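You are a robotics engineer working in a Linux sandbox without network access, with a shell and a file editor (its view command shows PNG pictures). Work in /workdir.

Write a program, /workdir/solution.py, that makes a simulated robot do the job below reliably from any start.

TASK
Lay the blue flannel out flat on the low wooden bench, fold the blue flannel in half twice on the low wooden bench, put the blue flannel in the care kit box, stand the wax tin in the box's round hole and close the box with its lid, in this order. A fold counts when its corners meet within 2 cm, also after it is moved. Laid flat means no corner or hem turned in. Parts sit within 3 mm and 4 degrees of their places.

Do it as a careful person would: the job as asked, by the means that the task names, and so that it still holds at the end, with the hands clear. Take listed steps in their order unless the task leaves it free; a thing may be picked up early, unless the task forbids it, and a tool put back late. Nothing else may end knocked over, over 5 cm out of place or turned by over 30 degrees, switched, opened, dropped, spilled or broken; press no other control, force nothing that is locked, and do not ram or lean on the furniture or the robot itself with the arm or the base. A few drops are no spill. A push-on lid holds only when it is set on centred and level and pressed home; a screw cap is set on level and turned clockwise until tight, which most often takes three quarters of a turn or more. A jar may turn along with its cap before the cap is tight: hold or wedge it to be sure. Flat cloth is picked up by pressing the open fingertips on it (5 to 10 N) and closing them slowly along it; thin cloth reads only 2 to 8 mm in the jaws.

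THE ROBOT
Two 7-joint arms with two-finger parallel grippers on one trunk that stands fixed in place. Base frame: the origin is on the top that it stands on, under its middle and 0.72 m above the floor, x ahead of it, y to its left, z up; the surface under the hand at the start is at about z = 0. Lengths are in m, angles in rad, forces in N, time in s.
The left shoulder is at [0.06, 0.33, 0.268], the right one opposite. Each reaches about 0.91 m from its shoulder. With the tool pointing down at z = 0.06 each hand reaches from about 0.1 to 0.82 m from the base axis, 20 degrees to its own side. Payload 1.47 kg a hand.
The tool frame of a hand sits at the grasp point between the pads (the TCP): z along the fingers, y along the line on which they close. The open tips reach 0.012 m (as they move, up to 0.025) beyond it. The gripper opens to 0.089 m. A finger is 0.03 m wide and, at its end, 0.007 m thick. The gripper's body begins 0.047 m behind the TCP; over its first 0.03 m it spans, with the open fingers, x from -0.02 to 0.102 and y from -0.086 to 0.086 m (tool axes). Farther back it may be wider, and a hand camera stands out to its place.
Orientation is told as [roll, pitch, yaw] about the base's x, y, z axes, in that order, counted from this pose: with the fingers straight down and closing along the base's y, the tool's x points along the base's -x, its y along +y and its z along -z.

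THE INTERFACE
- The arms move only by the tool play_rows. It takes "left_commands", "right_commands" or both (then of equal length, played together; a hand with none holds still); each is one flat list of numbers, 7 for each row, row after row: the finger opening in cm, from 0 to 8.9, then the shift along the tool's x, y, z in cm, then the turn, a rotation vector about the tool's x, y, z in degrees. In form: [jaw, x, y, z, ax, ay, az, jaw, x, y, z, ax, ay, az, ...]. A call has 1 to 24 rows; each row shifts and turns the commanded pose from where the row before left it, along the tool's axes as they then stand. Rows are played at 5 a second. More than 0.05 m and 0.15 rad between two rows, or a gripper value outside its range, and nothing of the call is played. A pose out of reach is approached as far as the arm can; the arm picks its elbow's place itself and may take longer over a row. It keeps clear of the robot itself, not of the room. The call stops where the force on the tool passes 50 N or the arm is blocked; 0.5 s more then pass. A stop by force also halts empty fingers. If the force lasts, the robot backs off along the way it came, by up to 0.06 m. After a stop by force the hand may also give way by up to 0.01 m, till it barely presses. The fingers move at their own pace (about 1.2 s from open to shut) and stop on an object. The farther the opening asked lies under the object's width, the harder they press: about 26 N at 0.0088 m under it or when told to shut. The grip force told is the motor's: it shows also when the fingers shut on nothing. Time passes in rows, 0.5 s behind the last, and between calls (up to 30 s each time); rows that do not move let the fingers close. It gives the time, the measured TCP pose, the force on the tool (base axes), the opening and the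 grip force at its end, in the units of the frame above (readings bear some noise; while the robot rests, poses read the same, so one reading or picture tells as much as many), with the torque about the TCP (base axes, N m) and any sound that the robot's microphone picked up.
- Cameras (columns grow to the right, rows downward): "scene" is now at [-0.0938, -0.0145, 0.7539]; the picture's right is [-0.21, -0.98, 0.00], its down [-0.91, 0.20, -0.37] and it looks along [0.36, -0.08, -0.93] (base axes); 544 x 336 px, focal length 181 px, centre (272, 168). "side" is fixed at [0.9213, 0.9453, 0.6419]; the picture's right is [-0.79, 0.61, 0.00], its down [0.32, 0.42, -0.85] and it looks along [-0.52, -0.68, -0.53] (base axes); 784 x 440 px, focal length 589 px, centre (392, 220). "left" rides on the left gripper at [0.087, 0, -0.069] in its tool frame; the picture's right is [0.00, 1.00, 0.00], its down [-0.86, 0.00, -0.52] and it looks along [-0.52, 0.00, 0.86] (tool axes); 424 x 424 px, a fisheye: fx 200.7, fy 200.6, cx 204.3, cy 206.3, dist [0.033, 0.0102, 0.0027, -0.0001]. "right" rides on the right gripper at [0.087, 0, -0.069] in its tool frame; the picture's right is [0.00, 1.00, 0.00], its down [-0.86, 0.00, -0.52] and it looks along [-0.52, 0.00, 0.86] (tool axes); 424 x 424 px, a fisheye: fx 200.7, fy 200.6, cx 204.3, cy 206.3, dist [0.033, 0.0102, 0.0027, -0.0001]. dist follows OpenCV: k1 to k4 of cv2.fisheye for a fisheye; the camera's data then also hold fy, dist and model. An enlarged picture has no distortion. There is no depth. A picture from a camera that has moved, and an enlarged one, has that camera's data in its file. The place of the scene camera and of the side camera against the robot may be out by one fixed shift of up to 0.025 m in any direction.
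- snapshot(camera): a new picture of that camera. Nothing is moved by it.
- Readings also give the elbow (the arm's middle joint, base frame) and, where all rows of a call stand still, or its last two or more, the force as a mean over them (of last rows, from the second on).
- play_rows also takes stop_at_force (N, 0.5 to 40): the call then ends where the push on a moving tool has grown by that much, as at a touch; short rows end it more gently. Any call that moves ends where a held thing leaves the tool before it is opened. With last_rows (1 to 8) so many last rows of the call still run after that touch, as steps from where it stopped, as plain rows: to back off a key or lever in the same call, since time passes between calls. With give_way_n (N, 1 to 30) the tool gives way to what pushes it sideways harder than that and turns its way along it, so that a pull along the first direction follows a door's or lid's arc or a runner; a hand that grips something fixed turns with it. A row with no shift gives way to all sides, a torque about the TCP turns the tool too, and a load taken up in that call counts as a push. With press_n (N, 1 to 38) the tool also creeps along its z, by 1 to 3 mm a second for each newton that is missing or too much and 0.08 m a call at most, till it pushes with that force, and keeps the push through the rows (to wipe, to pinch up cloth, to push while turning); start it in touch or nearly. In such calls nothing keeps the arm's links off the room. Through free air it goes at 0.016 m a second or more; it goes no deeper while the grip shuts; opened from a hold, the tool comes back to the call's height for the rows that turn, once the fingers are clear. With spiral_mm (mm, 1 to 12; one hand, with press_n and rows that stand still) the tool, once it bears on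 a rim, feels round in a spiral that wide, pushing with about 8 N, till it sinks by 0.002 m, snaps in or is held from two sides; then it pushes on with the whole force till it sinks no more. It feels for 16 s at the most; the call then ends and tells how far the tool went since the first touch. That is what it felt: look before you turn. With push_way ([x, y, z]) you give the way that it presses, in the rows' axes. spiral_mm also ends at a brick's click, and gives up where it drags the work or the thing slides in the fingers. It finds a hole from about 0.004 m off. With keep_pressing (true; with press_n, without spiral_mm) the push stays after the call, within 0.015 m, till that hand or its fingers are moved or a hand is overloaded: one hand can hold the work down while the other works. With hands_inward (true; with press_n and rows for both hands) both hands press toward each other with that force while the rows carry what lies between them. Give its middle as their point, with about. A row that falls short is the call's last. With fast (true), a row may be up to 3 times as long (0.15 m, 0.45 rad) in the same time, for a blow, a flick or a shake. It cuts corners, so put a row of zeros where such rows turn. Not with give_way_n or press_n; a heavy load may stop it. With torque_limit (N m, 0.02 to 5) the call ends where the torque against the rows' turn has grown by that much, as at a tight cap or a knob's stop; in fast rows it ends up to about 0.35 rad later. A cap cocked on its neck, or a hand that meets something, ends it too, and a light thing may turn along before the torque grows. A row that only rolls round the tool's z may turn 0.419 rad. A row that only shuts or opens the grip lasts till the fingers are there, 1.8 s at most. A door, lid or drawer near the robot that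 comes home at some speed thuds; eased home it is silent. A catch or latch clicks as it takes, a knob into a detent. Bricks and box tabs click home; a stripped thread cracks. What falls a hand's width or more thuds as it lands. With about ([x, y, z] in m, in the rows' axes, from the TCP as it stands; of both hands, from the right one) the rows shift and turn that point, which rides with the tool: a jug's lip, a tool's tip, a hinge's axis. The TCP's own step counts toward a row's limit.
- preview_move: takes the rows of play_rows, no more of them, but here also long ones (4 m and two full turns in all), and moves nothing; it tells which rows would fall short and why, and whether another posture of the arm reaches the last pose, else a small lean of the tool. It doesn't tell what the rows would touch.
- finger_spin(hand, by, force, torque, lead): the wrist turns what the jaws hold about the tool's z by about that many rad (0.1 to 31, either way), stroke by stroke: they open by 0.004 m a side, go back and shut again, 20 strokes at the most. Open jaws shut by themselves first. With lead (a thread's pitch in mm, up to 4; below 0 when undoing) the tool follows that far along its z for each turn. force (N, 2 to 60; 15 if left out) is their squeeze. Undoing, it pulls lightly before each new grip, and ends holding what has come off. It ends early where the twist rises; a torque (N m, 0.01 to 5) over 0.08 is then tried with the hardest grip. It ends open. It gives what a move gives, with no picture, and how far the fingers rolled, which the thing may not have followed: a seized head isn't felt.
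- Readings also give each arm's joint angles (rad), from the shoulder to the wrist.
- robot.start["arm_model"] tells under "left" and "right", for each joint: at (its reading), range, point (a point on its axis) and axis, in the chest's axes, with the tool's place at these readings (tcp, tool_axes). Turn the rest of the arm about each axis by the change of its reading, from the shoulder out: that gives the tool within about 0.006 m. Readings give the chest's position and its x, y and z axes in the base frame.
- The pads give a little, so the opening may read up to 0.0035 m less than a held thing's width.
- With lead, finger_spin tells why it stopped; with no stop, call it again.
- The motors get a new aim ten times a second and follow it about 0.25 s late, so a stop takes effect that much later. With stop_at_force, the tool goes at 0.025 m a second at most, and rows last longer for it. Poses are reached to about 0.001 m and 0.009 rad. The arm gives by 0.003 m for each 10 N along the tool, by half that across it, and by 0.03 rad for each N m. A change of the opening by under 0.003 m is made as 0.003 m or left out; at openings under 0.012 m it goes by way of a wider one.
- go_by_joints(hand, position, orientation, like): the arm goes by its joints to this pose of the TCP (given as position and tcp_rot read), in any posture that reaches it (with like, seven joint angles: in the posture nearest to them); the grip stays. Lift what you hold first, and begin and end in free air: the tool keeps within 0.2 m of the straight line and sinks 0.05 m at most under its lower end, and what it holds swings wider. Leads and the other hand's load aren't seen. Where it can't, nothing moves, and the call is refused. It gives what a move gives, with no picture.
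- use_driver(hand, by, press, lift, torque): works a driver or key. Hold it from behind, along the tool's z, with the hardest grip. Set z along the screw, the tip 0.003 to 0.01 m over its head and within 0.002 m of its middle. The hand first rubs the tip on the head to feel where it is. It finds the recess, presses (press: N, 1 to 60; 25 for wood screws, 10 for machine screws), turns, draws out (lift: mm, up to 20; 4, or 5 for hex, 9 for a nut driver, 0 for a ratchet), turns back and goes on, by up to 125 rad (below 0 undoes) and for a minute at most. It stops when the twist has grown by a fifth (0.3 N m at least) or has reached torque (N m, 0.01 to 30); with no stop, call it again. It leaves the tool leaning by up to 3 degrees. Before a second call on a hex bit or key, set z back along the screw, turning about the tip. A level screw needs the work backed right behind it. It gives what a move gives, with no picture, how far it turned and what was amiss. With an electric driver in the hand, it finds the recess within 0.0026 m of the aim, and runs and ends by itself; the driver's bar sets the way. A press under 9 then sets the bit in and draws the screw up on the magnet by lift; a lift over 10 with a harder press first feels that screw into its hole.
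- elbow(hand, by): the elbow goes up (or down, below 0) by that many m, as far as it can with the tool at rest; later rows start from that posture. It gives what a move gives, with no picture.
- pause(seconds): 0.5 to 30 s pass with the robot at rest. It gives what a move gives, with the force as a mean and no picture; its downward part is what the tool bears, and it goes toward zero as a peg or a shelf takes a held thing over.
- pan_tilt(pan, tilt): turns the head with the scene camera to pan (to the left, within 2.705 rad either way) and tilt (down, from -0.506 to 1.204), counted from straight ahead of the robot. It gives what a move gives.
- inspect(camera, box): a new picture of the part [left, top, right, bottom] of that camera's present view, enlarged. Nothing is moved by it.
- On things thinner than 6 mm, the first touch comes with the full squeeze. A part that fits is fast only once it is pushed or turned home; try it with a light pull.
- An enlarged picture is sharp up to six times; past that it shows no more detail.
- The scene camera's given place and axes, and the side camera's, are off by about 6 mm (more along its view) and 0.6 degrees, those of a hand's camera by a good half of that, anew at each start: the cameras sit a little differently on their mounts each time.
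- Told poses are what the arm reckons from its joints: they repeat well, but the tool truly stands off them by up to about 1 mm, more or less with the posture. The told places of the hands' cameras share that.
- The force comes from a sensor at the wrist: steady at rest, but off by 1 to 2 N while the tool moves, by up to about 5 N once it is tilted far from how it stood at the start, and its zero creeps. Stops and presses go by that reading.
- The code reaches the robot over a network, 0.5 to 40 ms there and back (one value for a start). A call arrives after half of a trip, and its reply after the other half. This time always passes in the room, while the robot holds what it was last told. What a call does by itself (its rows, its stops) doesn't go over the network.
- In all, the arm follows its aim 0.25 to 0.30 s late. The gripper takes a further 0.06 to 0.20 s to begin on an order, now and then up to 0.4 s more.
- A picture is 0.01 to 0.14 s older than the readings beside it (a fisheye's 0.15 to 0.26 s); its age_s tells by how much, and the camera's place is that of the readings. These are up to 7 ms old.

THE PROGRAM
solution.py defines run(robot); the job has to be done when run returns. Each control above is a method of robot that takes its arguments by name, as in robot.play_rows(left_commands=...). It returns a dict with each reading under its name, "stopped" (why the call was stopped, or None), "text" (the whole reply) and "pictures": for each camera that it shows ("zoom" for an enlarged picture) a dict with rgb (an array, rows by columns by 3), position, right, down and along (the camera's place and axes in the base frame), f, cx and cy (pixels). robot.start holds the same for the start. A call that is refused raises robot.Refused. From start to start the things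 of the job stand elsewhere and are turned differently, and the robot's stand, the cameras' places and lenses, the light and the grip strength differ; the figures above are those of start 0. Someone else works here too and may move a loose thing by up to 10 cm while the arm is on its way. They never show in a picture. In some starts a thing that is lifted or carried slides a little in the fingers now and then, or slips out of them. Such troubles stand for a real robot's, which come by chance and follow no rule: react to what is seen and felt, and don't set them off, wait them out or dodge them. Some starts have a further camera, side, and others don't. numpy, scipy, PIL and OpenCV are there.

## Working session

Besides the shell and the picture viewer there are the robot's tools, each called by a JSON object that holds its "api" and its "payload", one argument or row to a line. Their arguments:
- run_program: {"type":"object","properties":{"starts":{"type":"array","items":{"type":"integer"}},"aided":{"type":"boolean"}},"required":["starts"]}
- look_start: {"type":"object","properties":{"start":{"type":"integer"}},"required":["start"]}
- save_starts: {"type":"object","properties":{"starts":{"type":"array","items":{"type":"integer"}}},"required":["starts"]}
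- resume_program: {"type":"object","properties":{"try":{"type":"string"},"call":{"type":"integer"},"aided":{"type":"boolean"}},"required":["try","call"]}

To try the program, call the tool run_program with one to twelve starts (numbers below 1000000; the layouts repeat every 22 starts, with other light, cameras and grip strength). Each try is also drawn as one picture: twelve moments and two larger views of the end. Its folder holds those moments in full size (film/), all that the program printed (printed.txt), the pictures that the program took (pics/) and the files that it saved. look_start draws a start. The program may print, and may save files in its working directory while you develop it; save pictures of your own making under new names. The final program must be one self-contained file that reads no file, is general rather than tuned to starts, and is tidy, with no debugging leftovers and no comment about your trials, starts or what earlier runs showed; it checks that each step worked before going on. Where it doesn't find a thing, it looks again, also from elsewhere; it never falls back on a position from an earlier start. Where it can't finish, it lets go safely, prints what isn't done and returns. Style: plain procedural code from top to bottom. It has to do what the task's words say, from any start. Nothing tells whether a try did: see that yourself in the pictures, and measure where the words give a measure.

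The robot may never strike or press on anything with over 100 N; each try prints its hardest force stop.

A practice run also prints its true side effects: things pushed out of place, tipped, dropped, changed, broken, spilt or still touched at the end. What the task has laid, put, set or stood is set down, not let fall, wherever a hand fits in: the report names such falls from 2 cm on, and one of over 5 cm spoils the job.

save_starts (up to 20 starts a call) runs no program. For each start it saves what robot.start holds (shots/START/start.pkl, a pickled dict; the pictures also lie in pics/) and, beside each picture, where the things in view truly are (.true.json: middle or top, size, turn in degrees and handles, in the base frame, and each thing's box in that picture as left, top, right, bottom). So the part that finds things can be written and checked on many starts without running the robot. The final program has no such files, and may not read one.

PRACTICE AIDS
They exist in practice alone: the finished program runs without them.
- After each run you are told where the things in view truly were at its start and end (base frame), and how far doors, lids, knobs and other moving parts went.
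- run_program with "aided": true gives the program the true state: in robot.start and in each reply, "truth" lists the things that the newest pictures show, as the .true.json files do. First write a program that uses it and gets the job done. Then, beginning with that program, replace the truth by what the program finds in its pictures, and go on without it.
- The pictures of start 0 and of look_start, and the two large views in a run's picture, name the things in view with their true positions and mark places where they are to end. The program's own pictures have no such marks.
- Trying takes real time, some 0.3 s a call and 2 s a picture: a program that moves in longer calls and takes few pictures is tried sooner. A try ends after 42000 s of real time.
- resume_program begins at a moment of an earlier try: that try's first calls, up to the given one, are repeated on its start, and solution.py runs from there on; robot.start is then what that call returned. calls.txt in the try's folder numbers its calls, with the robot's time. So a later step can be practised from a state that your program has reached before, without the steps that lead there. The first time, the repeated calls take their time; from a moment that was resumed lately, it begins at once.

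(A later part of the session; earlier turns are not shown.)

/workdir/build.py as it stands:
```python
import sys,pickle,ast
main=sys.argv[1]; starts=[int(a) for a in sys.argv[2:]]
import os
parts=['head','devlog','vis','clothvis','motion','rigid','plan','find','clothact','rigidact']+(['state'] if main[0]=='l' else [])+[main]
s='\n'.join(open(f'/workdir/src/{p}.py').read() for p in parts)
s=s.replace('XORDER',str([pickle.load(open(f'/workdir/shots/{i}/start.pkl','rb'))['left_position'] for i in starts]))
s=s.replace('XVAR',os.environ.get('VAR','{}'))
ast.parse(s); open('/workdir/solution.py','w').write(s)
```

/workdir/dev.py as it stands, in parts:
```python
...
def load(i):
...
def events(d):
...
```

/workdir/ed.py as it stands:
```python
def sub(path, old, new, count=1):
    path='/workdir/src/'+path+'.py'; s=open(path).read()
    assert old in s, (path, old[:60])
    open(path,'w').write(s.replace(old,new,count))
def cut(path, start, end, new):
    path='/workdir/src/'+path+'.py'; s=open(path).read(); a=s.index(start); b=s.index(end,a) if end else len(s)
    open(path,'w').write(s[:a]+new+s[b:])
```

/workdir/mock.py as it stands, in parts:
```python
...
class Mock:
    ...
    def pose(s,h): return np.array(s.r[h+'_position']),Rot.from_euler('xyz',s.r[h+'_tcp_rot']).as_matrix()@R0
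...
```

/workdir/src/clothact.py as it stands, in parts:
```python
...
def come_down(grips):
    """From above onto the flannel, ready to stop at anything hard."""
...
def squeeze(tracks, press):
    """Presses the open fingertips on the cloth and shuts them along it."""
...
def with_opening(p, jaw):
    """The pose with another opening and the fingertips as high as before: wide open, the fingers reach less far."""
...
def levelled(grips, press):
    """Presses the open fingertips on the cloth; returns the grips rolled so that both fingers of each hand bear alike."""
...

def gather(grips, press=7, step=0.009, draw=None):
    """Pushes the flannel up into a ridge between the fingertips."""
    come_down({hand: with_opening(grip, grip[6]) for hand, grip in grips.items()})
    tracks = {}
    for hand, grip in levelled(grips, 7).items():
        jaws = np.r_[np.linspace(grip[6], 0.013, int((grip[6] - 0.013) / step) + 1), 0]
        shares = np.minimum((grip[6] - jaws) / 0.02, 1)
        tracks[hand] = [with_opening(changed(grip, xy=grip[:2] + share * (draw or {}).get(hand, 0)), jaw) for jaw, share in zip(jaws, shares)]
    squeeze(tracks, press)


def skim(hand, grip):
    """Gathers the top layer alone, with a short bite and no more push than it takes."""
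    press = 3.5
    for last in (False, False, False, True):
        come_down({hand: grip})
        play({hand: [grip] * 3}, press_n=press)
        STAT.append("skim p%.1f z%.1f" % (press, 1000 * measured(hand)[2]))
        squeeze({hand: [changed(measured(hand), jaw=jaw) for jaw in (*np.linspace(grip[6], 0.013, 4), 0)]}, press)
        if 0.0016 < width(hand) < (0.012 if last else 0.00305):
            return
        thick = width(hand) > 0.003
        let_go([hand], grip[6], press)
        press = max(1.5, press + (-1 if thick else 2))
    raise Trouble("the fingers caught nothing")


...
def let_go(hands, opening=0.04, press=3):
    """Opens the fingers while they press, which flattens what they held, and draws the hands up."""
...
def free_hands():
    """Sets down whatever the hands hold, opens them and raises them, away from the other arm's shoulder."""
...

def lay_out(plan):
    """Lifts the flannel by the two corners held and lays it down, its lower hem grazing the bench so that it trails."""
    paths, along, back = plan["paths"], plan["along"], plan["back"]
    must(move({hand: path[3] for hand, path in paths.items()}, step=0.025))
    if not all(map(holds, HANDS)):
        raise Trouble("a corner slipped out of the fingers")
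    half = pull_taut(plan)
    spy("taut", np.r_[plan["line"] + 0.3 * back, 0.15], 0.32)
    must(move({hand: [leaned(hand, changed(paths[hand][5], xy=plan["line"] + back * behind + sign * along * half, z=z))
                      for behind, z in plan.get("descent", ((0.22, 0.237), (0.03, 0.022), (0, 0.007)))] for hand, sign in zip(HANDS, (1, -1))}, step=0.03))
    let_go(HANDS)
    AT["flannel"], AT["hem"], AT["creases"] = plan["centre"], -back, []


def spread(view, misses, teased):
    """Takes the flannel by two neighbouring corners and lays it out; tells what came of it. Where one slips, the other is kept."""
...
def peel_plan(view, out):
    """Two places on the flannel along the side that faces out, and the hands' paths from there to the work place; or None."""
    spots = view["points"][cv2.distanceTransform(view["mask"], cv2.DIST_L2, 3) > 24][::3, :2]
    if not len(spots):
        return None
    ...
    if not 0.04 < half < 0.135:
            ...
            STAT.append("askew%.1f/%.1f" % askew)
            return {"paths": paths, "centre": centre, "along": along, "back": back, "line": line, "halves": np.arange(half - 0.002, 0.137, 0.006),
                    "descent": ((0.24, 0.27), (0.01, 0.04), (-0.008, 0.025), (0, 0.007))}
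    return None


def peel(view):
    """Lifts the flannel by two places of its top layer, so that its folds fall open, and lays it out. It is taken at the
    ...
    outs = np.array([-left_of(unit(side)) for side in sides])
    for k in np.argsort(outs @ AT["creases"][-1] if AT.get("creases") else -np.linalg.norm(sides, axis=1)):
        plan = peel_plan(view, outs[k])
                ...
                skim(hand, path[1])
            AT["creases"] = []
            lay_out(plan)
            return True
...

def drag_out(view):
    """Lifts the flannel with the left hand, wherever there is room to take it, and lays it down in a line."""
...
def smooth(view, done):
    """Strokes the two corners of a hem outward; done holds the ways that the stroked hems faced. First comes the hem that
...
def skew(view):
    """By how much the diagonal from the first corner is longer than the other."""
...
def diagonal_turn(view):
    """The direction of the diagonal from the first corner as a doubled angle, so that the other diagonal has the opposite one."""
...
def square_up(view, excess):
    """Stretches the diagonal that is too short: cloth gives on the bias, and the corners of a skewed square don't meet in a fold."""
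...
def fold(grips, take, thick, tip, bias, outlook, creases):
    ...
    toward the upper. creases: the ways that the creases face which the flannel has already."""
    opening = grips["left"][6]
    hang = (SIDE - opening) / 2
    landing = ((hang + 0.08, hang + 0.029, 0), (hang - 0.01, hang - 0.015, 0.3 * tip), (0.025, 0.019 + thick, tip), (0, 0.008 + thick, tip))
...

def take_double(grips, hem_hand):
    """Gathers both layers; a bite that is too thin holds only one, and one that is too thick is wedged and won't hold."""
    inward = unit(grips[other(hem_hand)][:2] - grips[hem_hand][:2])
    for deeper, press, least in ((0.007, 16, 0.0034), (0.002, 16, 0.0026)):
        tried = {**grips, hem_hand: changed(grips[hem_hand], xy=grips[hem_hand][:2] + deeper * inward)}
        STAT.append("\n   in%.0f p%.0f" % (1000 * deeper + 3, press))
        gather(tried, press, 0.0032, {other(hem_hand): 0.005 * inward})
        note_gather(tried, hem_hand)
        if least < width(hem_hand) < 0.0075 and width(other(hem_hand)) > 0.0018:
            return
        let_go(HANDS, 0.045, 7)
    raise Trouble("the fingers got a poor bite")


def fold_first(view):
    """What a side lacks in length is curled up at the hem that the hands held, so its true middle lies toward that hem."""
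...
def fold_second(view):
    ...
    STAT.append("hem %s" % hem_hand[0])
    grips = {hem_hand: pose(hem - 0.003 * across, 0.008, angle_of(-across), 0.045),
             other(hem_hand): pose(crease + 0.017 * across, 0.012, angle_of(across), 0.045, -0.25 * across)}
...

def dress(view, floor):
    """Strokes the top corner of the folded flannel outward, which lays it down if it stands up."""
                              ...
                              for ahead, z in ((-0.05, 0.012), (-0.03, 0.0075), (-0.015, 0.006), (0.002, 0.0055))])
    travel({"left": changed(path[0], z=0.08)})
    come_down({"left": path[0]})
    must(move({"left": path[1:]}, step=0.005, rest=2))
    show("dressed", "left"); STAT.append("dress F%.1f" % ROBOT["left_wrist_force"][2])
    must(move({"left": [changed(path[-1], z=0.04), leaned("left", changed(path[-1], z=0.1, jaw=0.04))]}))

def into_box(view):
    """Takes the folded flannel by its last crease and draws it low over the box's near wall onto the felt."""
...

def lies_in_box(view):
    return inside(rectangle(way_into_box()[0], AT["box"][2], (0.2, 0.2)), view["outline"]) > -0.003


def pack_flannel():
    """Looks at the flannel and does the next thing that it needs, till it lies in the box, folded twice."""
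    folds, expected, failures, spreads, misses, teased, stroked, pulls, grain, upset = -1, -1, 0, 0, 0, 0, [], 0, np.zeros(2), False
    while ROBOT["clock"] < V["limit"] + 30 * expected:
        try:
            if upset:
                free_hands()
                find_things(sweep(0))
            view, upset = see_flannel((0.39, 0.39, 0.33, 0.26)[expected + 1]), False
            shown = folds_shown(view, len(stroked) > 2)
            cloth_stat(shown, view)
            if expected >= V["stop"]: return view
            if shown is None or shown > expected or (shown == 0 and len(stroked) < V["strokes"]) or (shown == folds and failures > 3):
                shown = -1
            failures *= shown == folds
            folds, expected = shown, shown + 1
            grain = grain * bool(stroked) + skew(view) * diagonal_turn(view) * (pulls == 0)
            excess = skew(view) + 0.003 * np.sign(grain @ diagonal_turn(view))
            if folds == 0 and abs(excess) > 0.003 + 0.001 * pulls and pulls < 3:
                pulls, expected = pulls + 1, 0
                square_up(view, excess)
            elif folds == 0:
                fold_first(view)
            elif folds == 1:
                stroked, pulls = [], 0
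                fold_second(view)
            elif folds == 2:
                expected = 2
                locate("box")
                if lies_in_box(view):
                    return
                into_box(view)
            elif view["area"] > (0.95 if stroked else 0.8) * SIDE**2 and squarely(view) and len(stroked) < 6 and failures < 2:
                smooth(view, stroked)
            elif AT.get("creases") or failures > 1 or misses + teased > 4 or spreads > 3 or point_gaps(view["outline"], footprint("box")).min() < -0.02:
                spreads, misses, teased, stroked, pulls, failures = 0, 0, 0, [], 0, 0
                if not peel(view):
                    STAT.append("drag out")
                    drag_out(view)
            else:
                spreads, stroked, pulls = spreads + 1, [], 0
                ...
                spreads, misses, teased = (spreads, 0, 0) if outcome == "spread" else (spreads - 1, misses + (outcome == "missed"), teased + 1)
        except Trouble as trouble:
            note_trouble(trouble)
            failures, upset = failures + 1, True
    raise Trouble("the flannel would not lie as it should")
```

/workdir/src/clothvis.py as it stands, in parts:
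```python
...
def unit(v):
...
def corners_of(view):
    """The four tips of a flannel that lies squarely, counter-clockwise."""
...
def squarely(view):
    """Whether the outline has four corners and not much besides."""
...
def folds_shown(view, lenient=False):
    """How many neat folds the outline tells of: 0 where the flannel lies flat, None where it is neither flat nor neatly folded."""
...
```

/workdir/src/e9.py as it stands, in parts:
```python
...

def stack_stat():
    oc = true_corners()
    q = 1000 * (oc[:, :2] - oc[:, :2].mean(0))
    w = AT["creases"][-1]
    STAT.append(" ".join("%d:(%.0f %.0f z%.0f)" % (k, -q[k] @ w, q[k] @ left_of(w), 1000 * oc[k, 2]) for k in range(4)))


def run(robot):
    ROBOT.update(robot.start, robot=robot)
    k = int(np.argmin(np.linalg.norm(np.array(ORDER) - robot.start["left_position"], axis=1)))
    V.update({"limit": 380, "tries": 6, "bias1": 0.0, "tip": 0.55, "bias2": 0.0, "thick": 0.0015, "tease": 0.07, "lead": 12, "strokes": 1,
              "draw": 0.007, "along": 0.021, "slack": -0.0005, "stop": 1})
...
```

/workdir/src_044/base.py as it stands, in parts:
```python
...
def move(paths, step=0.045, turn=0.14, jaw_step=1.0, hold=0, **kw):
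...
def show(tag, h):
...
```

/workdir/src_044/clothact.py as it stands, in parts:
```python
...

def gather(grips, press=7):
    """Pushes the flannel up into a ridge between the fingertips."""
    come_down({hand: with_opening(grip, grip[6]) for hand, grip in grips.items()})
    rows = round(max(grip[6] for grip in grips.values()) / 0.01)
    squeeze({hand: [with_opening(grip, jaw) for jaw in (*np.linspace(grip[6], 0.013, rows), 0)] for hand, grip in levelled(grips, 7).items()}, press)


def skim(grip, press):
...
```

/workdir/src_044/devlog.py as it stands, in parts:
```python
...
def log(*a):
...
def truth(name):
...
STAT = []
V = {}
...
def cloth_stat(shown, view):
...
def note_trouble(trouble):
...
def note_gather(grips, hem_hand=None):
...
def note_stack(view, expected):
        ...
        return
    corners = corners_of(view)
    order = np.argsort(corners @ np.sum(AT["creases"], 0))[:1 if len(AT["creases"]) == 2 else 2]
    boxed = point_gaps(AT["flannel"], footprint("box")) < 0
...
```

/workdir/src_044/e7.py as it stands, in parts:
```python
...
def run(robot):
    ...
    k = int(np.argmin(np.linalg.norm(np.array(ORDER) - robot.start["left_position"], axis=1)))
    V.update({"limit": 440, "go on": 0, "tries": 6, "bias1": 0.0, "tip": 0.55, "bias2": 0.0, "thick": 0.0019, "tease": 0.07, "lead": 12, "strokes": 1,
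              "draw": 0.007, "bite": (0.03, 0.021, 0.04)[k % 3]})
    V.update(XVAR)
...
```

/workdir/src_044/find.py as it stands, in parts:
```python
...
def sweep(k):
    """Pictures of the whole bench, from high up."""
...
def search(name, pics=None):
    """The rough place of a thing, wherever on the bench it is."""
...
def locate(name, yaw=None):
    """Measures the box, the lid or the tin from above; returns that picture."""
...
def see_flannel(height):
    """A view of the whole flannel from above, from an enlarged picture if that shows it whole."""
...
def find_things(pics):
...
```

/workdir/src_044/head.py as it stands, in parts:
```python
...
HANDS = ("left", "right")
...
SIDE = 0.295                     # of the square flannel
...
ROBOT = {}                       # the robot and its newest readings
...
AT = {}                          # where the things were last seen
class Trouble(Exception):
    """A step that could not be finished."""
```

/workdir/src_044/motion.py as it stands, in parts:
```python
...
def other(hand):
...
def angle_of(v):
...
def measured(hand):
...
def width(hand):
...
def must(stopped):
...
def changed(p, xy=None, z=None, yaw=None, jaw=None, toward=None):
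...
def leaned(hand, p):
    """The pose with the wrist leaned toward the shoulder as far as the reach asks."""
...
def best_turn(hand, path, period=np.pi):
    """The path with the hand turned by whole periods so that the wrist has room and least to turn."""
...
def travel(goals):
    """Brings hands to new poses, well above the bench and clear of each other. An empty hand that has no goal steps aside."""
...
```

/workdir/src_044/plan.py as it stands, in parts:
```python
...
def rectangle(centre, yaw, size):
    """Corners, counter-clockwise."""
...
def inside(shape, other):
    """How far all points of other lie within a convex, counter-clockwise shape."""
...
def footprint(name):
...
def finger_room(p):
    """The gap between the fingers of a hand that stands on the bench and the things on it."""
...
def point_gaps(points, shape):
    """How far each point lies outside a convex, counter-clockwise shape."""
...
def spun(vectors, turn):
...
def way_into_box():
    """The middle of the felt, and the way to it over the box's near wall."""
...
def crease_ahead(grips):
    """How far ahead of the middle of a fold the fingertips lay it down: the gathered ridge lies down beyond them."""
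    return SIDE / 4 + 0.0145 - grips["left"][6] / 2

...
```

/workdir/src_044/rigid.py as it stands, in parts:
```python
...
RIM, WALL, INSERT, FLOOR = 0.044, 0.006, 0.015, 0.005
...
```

```bash
cd /workdir; cat dev.py; ls runs/045_start21/pics | wc -l;  ls runs/045_start21/pics | tail -5; python3 -c "
import pickle
print(len(pickle.load(open('runs/045_start21/events.pkl','rb'))))"; ls runs/045_start21
```

```text
import glob,json,sys,pickle,os,time
from m import montage
for _f in ('head','vis','clothvis','motion','rigid','plan'):
    if os.path.exists(f'/workdir/src/{_f}.py'): exec(open(f'/workdir/src/{_f}.py').read())
np.set_printoptions(precision=4,suppress=True,linewidth=170)
def log(*a): print(*a)
def loadpic(f,camera=None):
    p=json.load(open(f.replace('.png','.json')))
    for k in('position','right','down','along'):p[k]=np.array(p[k])
    p['rgb']=cv2.imread(f)[...,::-1].copy()
    p['camera']=camera or f.split('_')[-1][:-4]
    return p
def load(i):
    s=pickle.load(open(f'/workdir/shots/{i}/start.pkl','rb'));th={}
    for f in glob.glob(f'/workdir/shots/{i}/pics/*.true.json'):
        for t in json.load(open(f))['things']: th[t['name']]=t
    for k,p in s['pictures'].items(): p['camera']=k
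    return s,th
def events(d):
    ev=pickle.load(open(glob.glob(d+'/**/events.pkl',recursive=True)[0],'rb'))
    fs=[f for f in sorted(glob.glob(d+'/pics/*.png')) if not os.path.basename(f).startswith('000_')]
    fs=fs[-len(ev):] if len(fs)>len(ev) else fs
    for e,f in zip(ev,fs): e['file']=f
    return ev
def evpic(e):
    MOUNT.update(e['mount']); return loadpic(e['file'],e['camera'])
def etruth(e,name):
    for t in e['truth'] or []:
        if t['name']==name: return t
def disp(im): return np.ascontiguousarray(np.clip(im,0,255).astype(np.uint8)[::-1,::-1,::-1])
def dpx(c,half,P,cell=0.001): return (int(round((c[1]+half-P[1])/cell-.5)),int(round((c[0]+half-P[0])/cell-.5)))
def label(im,t):
    im=np.ascontiguousarray(im); cv2.putText(im,t,(3,16),0,.55,(0,0,0),3); cv2.putText(im,t,(3,16),0,.55,(255,255,255),1); return im
202
422_zoom.png
429_left.json
429_left.png
430_zoom.json
430_zoom.png
97
calls.txt
events.pkl
film
film.png
log.txt
moves.txt
pics
printed.txt
solution.py
```

```bash
cd /workdir; sed -n 1,8p seq.py >/dev/null; python3 seq.py 'zoom|taut|fold top|fold landed' 6 250 045_start21:330:610 2>&1 | tail -3;  python3 seq.py 'zoom|taut|fold top|fold landed' 6 250 045_21:330:610 045_3:440:590 2>&1 | tail -3
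```

```text
             ~~~~~~^^^
  File "<string>", line 20, in events
IndexError: list index out of range
16
```

View /tmp/a.png

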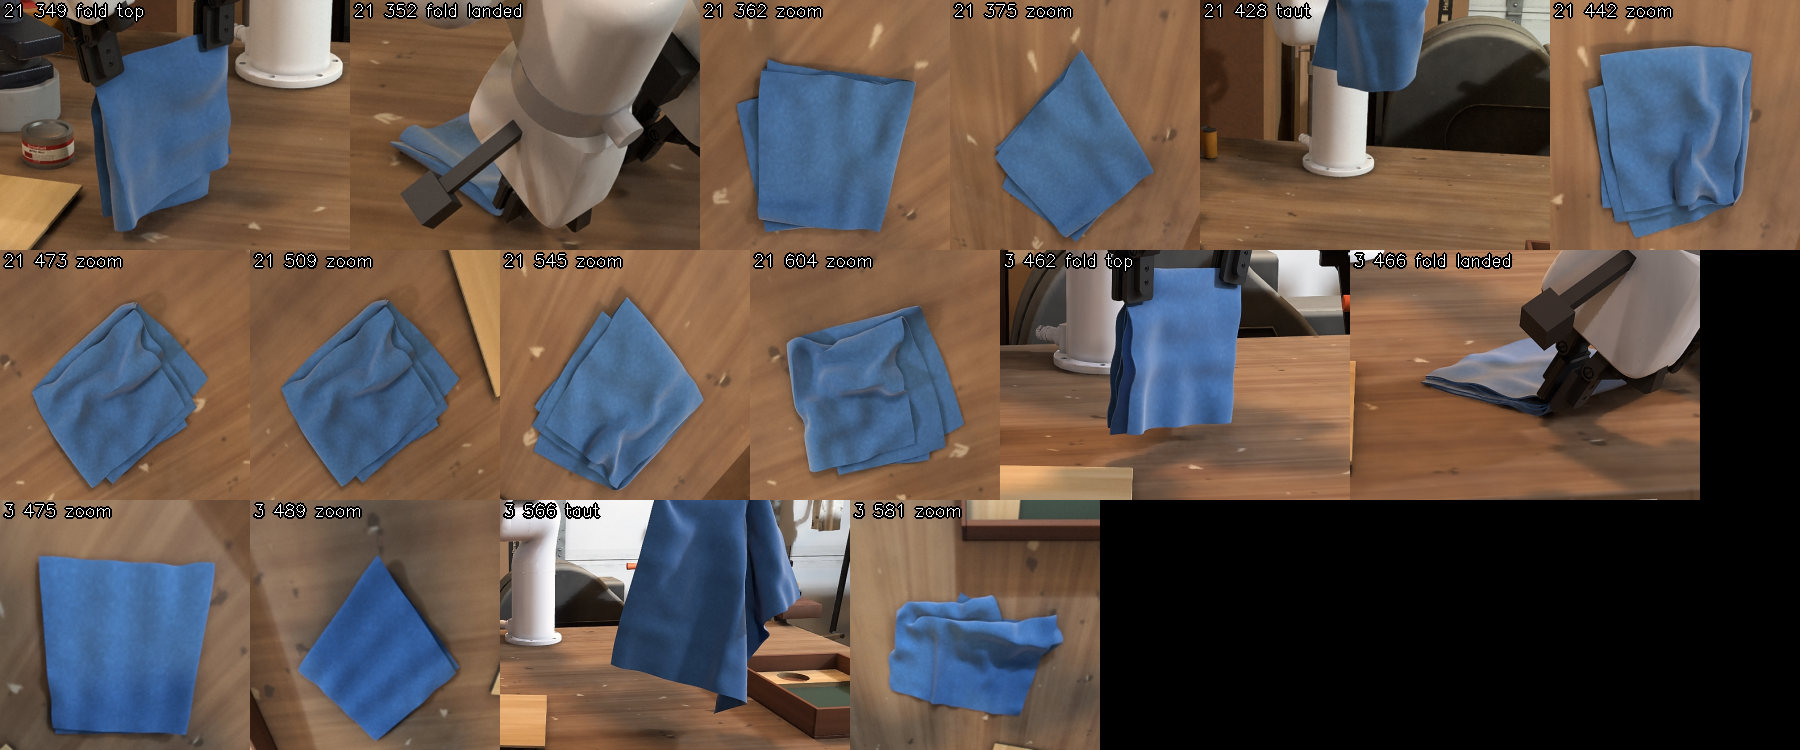

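```bash
cd /workdir; cat > f2acc.py <<'E'
import re,glob,sys,numpy as np,ast
rows=[]
for n in sys.argv[1:]:
  for f in sorted(glob.glob('runs/%s_*/log.txt'%n)):
    L=open(f).read().split('\n')
    for i,l in enumerate(L):
        m=re.search(r'\[ *([\d.]+).*shape share (\S+) \[(.*)\] rect (\S+) (\S+) gap (\S+)',l)
        if m and i+1<len(L) and 'seen' in L[i+1]:
            s=re.search(r'seen (\S+) true (\[\[.*\]\])',L[i+1]); oc=np.array(ast.literal_eval(s.group(2)))
            d=np.sort(np.linalg.norm(oc[:,None]-oc[None],axis=-1)[np.triu_indices(4,1)])*1000
            share,short,long,gap=[float(m.group(k)) for k in (2,4,5,6)]
            if long<0.2 and short>.13 and d[-1]<75 and float(m.group(1))>60: rows.append((d[-1],share,short*1000,long*1000,gap*1000,oc[:,2].max()*1000,oc[:,2].min()*1000,f[5:-8],m.group(1),s.group(1)))
for r in sorted(rows): print('%3.0f sh%.3f %3.0f %3.0f gap%4.1f z%2.0f/%.0f %s %s %s'%r)
E
python3 f2acc.py 039 040 041 042 043 044 045
```

```text
  8 sh0.249 148 151 gap 2.4 z12/6 045_start16 620.3 2
  8 sh0.254 150 150 gap 5.1 z14/6 043_start13 268.2 2
  8 sh0.268 152 156 gap 3.3 z 7/1 039_start10 382.4 2
  9 sh0.257 151 152 gap 4.9 z13/7 040_start19 253.0 2
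 10 sh0.268 152 156 gap 3.8 z 8/1 039_start19 244.8 2
 10 sh0.255 151 151 gap 2.0 z11/6 045_start13 614.3 2
 10 sh0.255 149 151 gap 3.8 z15/7 040_start10 315.4 2
 11 sh0.274 156 158 gap 1.5 z 4/1 045_start13 588.6 2
 11 sh0.278 157 158 gap 4.9 z 9/2 039_start13 248.7 2
 11 sh0.276 156 158 gap 2.1 z 7/1 039_start2 345.9 2
 11 sh0.273 156 157 gap 2.2 z 7/1 045_start16 595.5 2
 11 sh0.267 153 157 gap 2.5 z 7/1 040_start2 282.2 2
 12 sh0.264 151 154 gap 3.6 z 8/1 039_start21 257.6 2
 12 sh0.255 150 153 gap 6.9 z14/6 043_start4 343.9 2
 12 sh0.269 154 156 gap10.1 z 9/2 039_start9 265.0 2
 12 sh0.264 153 156 gap 9.1 z 9/1 044_start20 253.0 2
 12 sh0.272 156 161 gap 5.3 z15/6 040_start3 312.6 2
 13 sh0.274 155 158 gap 2.2 z11/1 043_start19 325.9 2
 13 sh0.258 150 152 gap 3.0 z18/6 040_start18 273.3 2
 13 sh0.273 154 158 gap 1.7 z 8/2 040_start19 229.2 2
 13 sh0.272 157 157 gap 6.7 z 8/1 044_start13 255.3 2
 13 sh0.265 152 157 gap 7.2 z13/6 039_start13 272.8 2
 13 sh0.273 155 159 gap 2.3 z 9/1 043_start13 242.9 2
 13 sh0.258 150 154 gap 5.9 z16/6 043_start19 349.4 2
 13 sh0.270 154 156 gap 2.2 z 9/1 040_start10 289.3 2
 14 sh0.253 150 153 gap13.5 z14/7 039_start9 289.4 None
 15 sh0.273 156 157 gap 1.7 z10/1 043_start15 338.5 2
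 15 sh0.261 152 153 gap 5.7 z19/6 040_start21 262.6 2
 16 sh0.254 151 151 gap 5.1 z15/6 043_start15 366.7 2
 17 sh0.258 152 152 gap 5.5 z12/6 039_start19 268.6 2
 17 sh0.271 157 159 gap 8.3 z12/1 043_start20 450.9 2
 17 sh0.270 155 156 gap 3.5 z13/1 040_start21 237.7 2
 17 sh0.251 152 153 gap 5.9 z12/6 039_start21 284.7 2
 18 sh0.269 156 156 gap 4.8 z10/1 043_start10 449.1 2
 18 sh0.271 153 156 gap 2.5 z13/1 040_start18 246.9 2
 18 sh0.268 155 155 gap 6.0 z11/1 043_start4 318.1 2
 18 sh0.274 156 163 gap 7.8 z10/2 044_start10 297.4 None
 18 sh0.265 157 158 gap15.2 z14/9 043_start10 475.6 2
 18 sh0.267 151 156 gap 1.8 z 6/1 044_start16 250.6 2
 19 sh0.263 151 157 gap 4.4 z11/7 039_start2 370.8 2
 19 sh0.260 150 156 gap 5.8 z13/6 040_start2 307.1 2
 20 sh0.269 154 158 gap 9.2 z12/1 044_start21 293.1 2
 20 sh0.262 150 158 gap 5.0 z15/7 039_start10 409.1 2
 20 sh0.253 152 154 gap 8.2 z17/6 043_start20 478.7 2
 21 sh0.270 152 156 gap 3.2 z19/2 039_start16 287.7 2
 22 sh0.277 158 164 gap11.5 z 3/1 044_start20 432.8 None
 23 sh0.270 154 158 gap 2.0 z21/1 040_start15 391.0 2
 23 sh0.280 158 161 gap 6.1 z 4/1 044_start3 315.1 None
 24 sh0.276 156 162 gap 3.5 z 9/1 043_start8 254.6 None
 25 sh0.277 158 165 gap16.8 z 2/1 044_start20 469.5 None
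 25 sh0.278 158 166 gap14.0 z 2/1 044_start20 498.0 None
 26 sh0.279 158 167 gap13.2 z 1/1 044_start20 537.7 None
 27 sh0.251 150 151 gap 4.2 z24/7 040_start15 419.5 2
 31 sh0.278 158 158 gap 2.7 z 9/1 040_start3 286.2 2
 32 sh0.290 160 170 gap14.6 z14/1 039_start17 297.0 None
 35 sh0.282 160 165 gap 7.6 z 5/1 039_start6 299.7 None
 35 sh0.262 150 158 gap 6.1 z23/7 039_start16 312.5 2
 43 sh0.292 157 169 gap13.5 z12/1 039_start3 323.5 None
 51 sh0.291 165 181 gap13.6 z 5/1 044_start19 510.4 None
 51 sh0.292 165 181 gap14.4 z 5/1 044_start19 541.2 None
 52 sh0.281 154 181 gap 9.0 z 7/1 045_start21 544.9 None
 52 sh0.281 156 180 gap 9.7 z 7/1 045_start21 509.1 None
 52 sh0.276 154 178 gap 8.6 z 8/1 045_start21 441.6 None
 52 sh0.281 157 181 gap10.0 z 7/1 045_start21 473.0 None
 54 sh0.295 166 186 gap11.0 z 3/1 044_start19 273.7 None
 65 sh0.306 165 187 gap 4.2 z 4/1 043_start16 461.4 None
 67 sh0.305 169 187 gap 3.0 z 4/1 040_start9 305.7 None
```

```bash
cd /workdir; cp -r src src_045; cat > /tmp/p.py <<'E'
from ed import *
cut('clothact','def gather(grips, press=7','def skim(','''def gather(grips, press=7):
    """Pushes the flannel up into a ridge between the fingertips."""
    come_down({hand: with_opening(grip, grip[6]) for hand, grip in grips.items()})
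    squeeze({hand: [with_opening(grip, jaw) for jaw in (*np.linspace(grip[6], 0.013, 4), 0)] for hand, grip in levelled(grips, 7).items()}, press)


''')
cut('clothact','def take_double(','def fold_first(','''def take_double(grips, hem_hand):
    """Gathers both layers; a bite that is too thin holds only one, and one that is too thick is wedged and won't hold."""
    for least in (0.0032, 0.0026):
        STAT.append("\\n   g%.0f" % (1000 * grips[hem_hand][6]))
        gather(grips, 14)
        note_gather(grips, hem_hand)
        if least < width(hem_hand) < 0.009 and 0.0018 < width(other(hem_hand)) < 0.009:
            return
        grips = {hand: changed(grip, jaw=grip[6] + 0.006 * (width(hand) < least) - 0.01 * (width(hand) > 0.009)) for hand, grip in grips.items()}
        let_go(HANDS, 0.045, 7)
    raise Trouble("the fingers got a poor bite")


''')
sub('clothact','''pose(hem - 0.003 * across, 0.008, angle_of(-across), 0.045),''','''pose(hem - 0.01 * across, 0.008, angle_of(-across), V["g"]),''')
sub('clothact','''    opening = grips["left"][6]
''','''    opening = (grips["left"][6] + grips["right"][6]) / 2
''')
sub('plan','''- grips["left"][6] / 2''','''- (grips["left"][6] + grips["right"][6]) / 4''')
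sub('clothact','''            return {"paths": paths, "centre": centre, "along": along, "back": back, "line": line, "halves": np.arange(half - 0.002, 0.137, 0.006),
                    "descent":''','''            return {"paths": paths, "centre": centre, "along": along, "back": back, "line": line, "halves": np.arange(half - 0.002, 0.137, 0.006),
                    "creases": [spun(way, turn) for way in AT.get("creases", []) if way @ out > -0.7], "descent":''')
sub('clothact','''plan["centre"], -back, []''','''plan["centre"], -back, plan.get("creases", [])''')
sub('clothact','''    for k in np.argsort(outs @ AT["creases"][-1] if AT.get("creases") else -np.linalg.norm(sides, axis=1)):''','''    for k in np.argsort(outs @ (AT["creases"][-1] + AT["creases"][0] / 2) if AT.get("creases") else -np.linalg.norm(sides, axis=1)):''')
sub('clothact','''            AT["creases"] = []
            lay_out(plan)''','''            lay_out(plan)''')
cut('clothact','def pack_flannel():','        except Trouble as trouble:\n            note_trouble(trouble)\n            failures, upset','''def pack_flannel():
    """Looks at the flannel and does the next thing that it needs, till it lies in the box, folded twice."""
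    folds, expected, failures, spreads, misses, teased, stroked, pulls, grain, upset, dressed = -1, -1, 0, 0, 0, 0, [], 0, np.zeros(2), False, False
    while ROBOT["clock"] < V["limit"] + 30 * expected:
        try:
            if upset:
                free_hands()
                find_things(sweep(0))
            view, upset = see_flannel((0.39, 0.39, 0.33, 0.26)[expected + 1]), False
            shown = folds_shown(view, len(stroked) > 2)
            cloth_stat(shown, view)
            if expected == 2 and len(AT.get("creases", [])) == 2: stack_stat()
            if shown is None or shown > expected or (shown == 0 and not stroked) or (shown == folds and failures > 3):
                shown = -1
            if view["area"] > 0.7 * SIDE**2:
                AT["creases"] = []
            failures *= shown == folds
            folds, expected = shown, shown + 1
            grain = grain * bool(stroked) + skew(view) * diagonal_turn(view) * (pulls == 0)
            excess = skew(view) + 0.003 * np.sign(grain @ diagonal_turn(view))
            if folds == 0 and abs(excess) > 0.003 + 0.001 * pulls and pulls < 3:
                pulls, expected = pulls + 1, 0
                square_up(view, excess)
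            elif folds == 0:
                fold_first(view)
            elif folds == 1:
                stroked, pulls, dressed = [], 0, False
                fold_second(view)
            elif folds == 2:
                expected, dressed = 2, not dressed
                if dressed:
                    dress(view)
                    continue
                locate("box")
                if lies_in_box(view):
                    return
                into_box(view)
            elif view["area"] > (0.95 if stroked else 0.8) * SIDE**2 and squarely(view) and len(stroked) < 4 and failures < 2:
                smooth(view, stroked)
            elif AT.get("creases") or failures > 1 or misses + teased > 4 or spreads > 3 or point_gaps(view["outline"], footprint("box")).min() < -0.02:
                spreads, misses, teased, stroked, pulls, failures = 0, 0, 0, [], 0, 0
                if not peel(view):
                    STAT.append("drag out")
                    drag_out(view)
            else:
                spreads, stroked, pulls = spreads + 1, [], 0
                outcome, failures = spread(view, misses, teased), 0
                spreads, misses, teased = (spreads, 0, 0) if outcome == "spread" else (spreads - 1, misses + (outcome == "missed"), teased + 1)
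''')
sub('clothact','''def dress(view, floor):''','''def dress(view):''')
sub('clothact','''    corners = corners_of(view)
    corner = corners[(corners @ sum''','''    corners, floor = corners_of(view), FLOOR * lies_in_box(view)
    corner = corners[(corners @ sum''')
sub('clothact','''    travel({"left": changed(path[0], z=0.08)})
    come_down({"left": path[0]})
    must(move({"left": path[1:]}, step=0.005, rest=2))
''','''    travel({"left": changed(path[0], z=0.08)})
    come_down({"left": path[0]})
    move({"left": path[1:]}, step=0.005, rest=2, stop_at_force=2)
''')
open('src/devlog.py','a').write('''
def stack_stat():
    t = truth("blue flannel")
    if t:
        oc = np.array(t["own_corners"])
        q = 1000 * (oc[:, :2] - oc[:, :2].mean(0))
        w, c = AT["creases"][-1], AT["creases"][0]
        STAT.append(" ".join("%d(%.0f %.0f z%.0f)" % (k, -q[k] @ w, -q[k] @ c, 1000 * oc[k, 2]) for k in range(4)))
''')
sub('e7','''"thick": 0.0019,''','''"thick": 0.0015,''')
sub('e7','''"bite": (0.03, 0.021, 0.04)[k % 3]''','''"along": 0.021, "slack": -0.0005, "g": (0.051, 0.054)[k % 2]''')
sub('e7','''"limit": 440''','''"limit": 520''')
E
PYTHONPATH=. python3 /tmp/p.py; python3 build.py e7 0 1 5 6 7 11 12 14 15 17 22 23; python3 mock.py 0 14 2>&1 | cut -c1-260 | tail -50; sed -n 1,30p src/rigid.py
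```

```text
k 0
real 42
0 @17
 
 19s sNone a0.29 [130 130 192 192] o0.99 z10: pair(l2* r3)drag60 (60,60)z1.3 l4.0 pair(l0* r1)drag0 (60,60)z1.3 r4.0 span267 
 73s sNone a0.96 D0/1 [280 280 296 296] o0.99 z10: hem0 296 l0:39/r1:39 
 87s s0 a1.01 D17/17 [296 296 296 296] o0.99 z10: diag 13 in45 pull9.8 
 101s s0 a1.01 D17/16 [296 296 296 296] o0.99 z10: diag 13 in45 pull9.8 
 115s s0 a1.01 D17/17 [296 296 296 296] o0.99 z10: diag 13 in45 pull10.1 
 129s s0 a1.01 D17/16 [296 296 296 296] o0.99 z10: way-59 turn-15 tip0.35 l4.0/r4.0 sym148,148,-148,-148 l4.0/r4.0 
 153s s1 a0.51 [0 0] o0.99 z10: hem l way1 turn-30 tip0.55 
   g51 l4.0/r4.0 sym-148,148,148,-148 l4.0/r4.0 
 178s s2 a0.26 [148 148 150 150] o0.99 z10: 0(-74 75 z0) 1(74 75 z0) 2(74 -75 z0) 3(-74 -75 z0) dress F0.0 
 190s s2 a0.26 [148 148 150 150] o0.99 z10: 0(-74 75 z0) 1(74 75 z0) 2(74 -75 z0) 3(-74 -75 z0) l4.0 l4.0 l4.0 
 211s s2 a0.24 [150 150 150 150] o0.99 z10: 0(-75 75 z0) 1(75 75 z0) 2(75 -75 z0) 3(-75 -75 z0) dress F0.0 
 222s s2 a0.24 [150 150 150 150] o0.99 z10: 0(-75 75 z0) 1(75 75 z0) 2(75 -75 z0) 3(-75 -75 z0) @224
 l51.0 held x0.4 z-13.0 s1.18/1.48 touch-0.0 top18.0 tin off1.4 @256
 lid z10.2 t0.3 l20.0 held x0.2 z0.2 a0.0 s1.00 touch0.0 lid z48.3 t0.0 top48.0 pressed48.0 @293

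k 7
real 42
14 @17
 
 19s sNone a0.34 [130 130 224 224] o0.99 z10: pair(l1* rx)drag311 (60,60)z1.3 l4.0 pair(l0* r1)drag0 (60,60)z1.3 r4.0 span267 
 75s sNone a0.96 D0/0 [280 280 296 296] o0.99 z10: hem0 296 l3:39/r2:39 
 90s s0 a1.01 D17/16 [296 296 296 296] o0.99 z10: diag 31 in45 pull9.7 
 104s s0 a1.01 D17/16 [296 296 296 296] o0.99 z10: diag 31 in45 pull9.6 
 118s s0 a1.01 D17/17 [296 296 296 296] o0.99 z10: diag 31 in45 pull9.8 
 132s s0 a1.01 D17/16 [296 296 296 296] o0.99 z10: way129 turn-7 tip0.35 l4.0/r4.0 sym148,148,-148,-148 l4.0/r4.0 
 156s s1 a0.51 [0 0] o0.99 z10: hem r way-6 turn-45 tip0.55 
   g54 l4.0/r4.0 sym148,-148,-148,148 l4.0/r4.0 
 181s s2 a0.26 [148 148 150 150] o0.99 z10: 0(-74 -75 z0) 1(74 -75 z0) 2(74 75 z0) 3(-74 75 z0) dress F-0.2 
 192s s2 a0.26 [148 148 150 150] o0.99 z10: 0(-74 -75 z0) 1(74 -75 z0) 2(74 75 z0) 3(-74 75 z0) l4.0 l4.0 l4.0 
 213s s2 a0.24 [150 150 150 150] o0.99 z10: 0(-75 -75 z0) 1(75 -75 z0) 2(75 75 z0) 3(-75 75 z0) dress F-0.2 
 224s s2 a0.24 [150 150 150 150] o0.99 z10: 0(-75 -75 z0) 1(75 -75 z0) 2(75 75 z0) 3(-75 75 z0) @226
 l51.0 held x0.0 z-13.0 s1.15/1.48 touch-0.0 top18.0 tin off1.4 @258
 lid z10.4 t0.1 l20.0 held x0.0 z0.1 a0.0 s1.00 touch0.0 lid z48.3 t0.0 top48.0 pressed48.0 @296


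# ---------------------------------------------------------------- seeing the box, the lid and the tin
# A place is [x, y, yaw, z, tilt about its x, tilt about its y]. The box's own y points to the end with the round hole.

BOX = np.array([0.212, 0.282])   # the lid has the same outline
RIM, WALL, INSERT, FLOOR = 0.044, 0.006, 0.015, 0.005
HOLE = np.array([0.0, 0.1, INSERT - RIM])
LID_TOP, LID_SEATED = 0.010, 0.048
TIN_RADIUS, TIN_TOP, HOLE_RADIUS = 0.026, 0.032, 0.027
TIN_RINGS = (0.0205, TIN_RADIUS)
MAST_RADIUS = 0.07               # of the foot of the mast that carries the robot's head
YELLOW, BLUISH = np.array([-1.0, 2.0, -1.0]), np.array([-1.0, 0.0, 1.0])
MAPLE = YELLOW + [0, 0.25, 0]
BENCH = np.zeros(3)              # the logarithm of the bench's colour


def learn_bench(pics):
    colours = []
    for pic in pics:
        image, valid, _ = top_view(pic, pic["position"], 0.25, 0.0, 0.005)
        colours.append(np.log(image[valid] + 3))
    colours = np.vstack(colours)
    level = colours.mean(1, keepdims=True)
    BENCH[:] = np.median(colours - level, 0) + np.median(level)


def mosaic(pics, centre, half, z, cell):
    """The colours of a plane against the bench's, each cell from the picture that sees it most steeply."""
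    best, colour = 0.0, 0.0
    for pic in pics:
```

```bash
cd /workdir; cat > /tmp/p.py <<'E'
from ed import *
cut('clothact','def dress(view):','def into_box(','''def dress(view):
    """Strokes the top corner of the folded flannel outward, which lays it down if it stands up."""
    corners, boxed = corners_of(view), lies_in_box(view)
    corner = corners[(corners @ sum(AT["creases"])).argmin()]
    out = unit(corner - corners.mean(0))
    path = [leaned("left", pose(corner + ahead * out, FLOOR * boxed + z, angle_of(out) + np.pi / 2, 0))
            for ahead, z in ((-0.05, 0.012), (-0.03, 0.0075), (-0.015, 0.006), (-0.006, 0.0055), (0.002, 0.0055))]
    path = [p for p in path if (inside(felt_outline(), rectangle(p, p[3], (0.03, 0.016))) if boxed else finger_room(p)) > 0.001]
    if len(path) > 1:
        path = best_turn("left", path)
        travel({"left": changed(path[0], z=0.08)})
        come_down({"left": path[0]})
        STAT.append("dress%d %s" % (len(path), "stop" if move({"left": path[1:]}, step=0.005, rest=2, stop_at_force=4) else ""))
        show("dressed", "left"); STAT.append("F%.1f" % ROBOT["left_wrist_force"][2])
        must(move({"left": [changed(measured("left"), z=0.04), leaned("left", changed(measured("left"), z=0.1, jaw=0.04))]}))


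''')
sub('clothact','''def lies_in_box(view):
    return inside(rectangle(way_into_box()[0], AT["box"][2], (0.2, 0.2)), view["outline"]) > -0.003''','''def felt_outline():
    return rectangle(way_into_box()[0], AT["box"][2], (0.2, 0.2))


def lies_in_box(view):
    return inside(felt_outline(), view["outline"]) > -0.003''')
E
PYTHONPATH=. python3 /tmp/p.py; python3 build.py e7 0 1 5 6 7 11 12 14 15 17 22 23; python3 mock.py 5 2>&1 | cut -c1-200 | tail -9
```

```text
 155s s1 a0.51 [0 0] o0.99 z10: hem l way106 turn-8 tip0.55 
   g51 l4.0/r4.0 sym-148,148,148,-148 l4.0/r4.0 
 181s s2 a0.26 [148 148 150 150] o0.99 z10: 0(-74 -75 z0) 1(74 -75 z0) 2(74 75 z0) 3(-74 75 z0) dress5 stop F-0.1 
 192s s2 a0.26 [148 148 150 150] o0.99 z10: 0(-74 -75 z0) 1(74 -75 z0) 2(74 75 z0) 3(-74 75 z0) l4.0 l4.0 l4.0 
 213s s2 a0.24 [150 150 150 150] o0.99 z10: 0(-75 -75 z0) 1(75 -75 z0) 2(75 75 z0) 3(-75 75 z0) dress5 stop F-0.1 
 224s s2 a0.24 [150 150 150 150] o0.99 z10: 0(-75 -75 z0) 1(75 -75 z0) 2(75 75 z0) 3(-75 75 z0) @226
 l51.0 held x0.4 z-13.0 s1.16/1.48 touch-0.0 top18.0 tin off1.4 @276
 lid z10.4 t0.0 l20.0 held x-0.1 z0.2 a-0.0 s1.00 touch-0.0 lid z48.3 t0.0 top48.0 pressed48.0 @314
```

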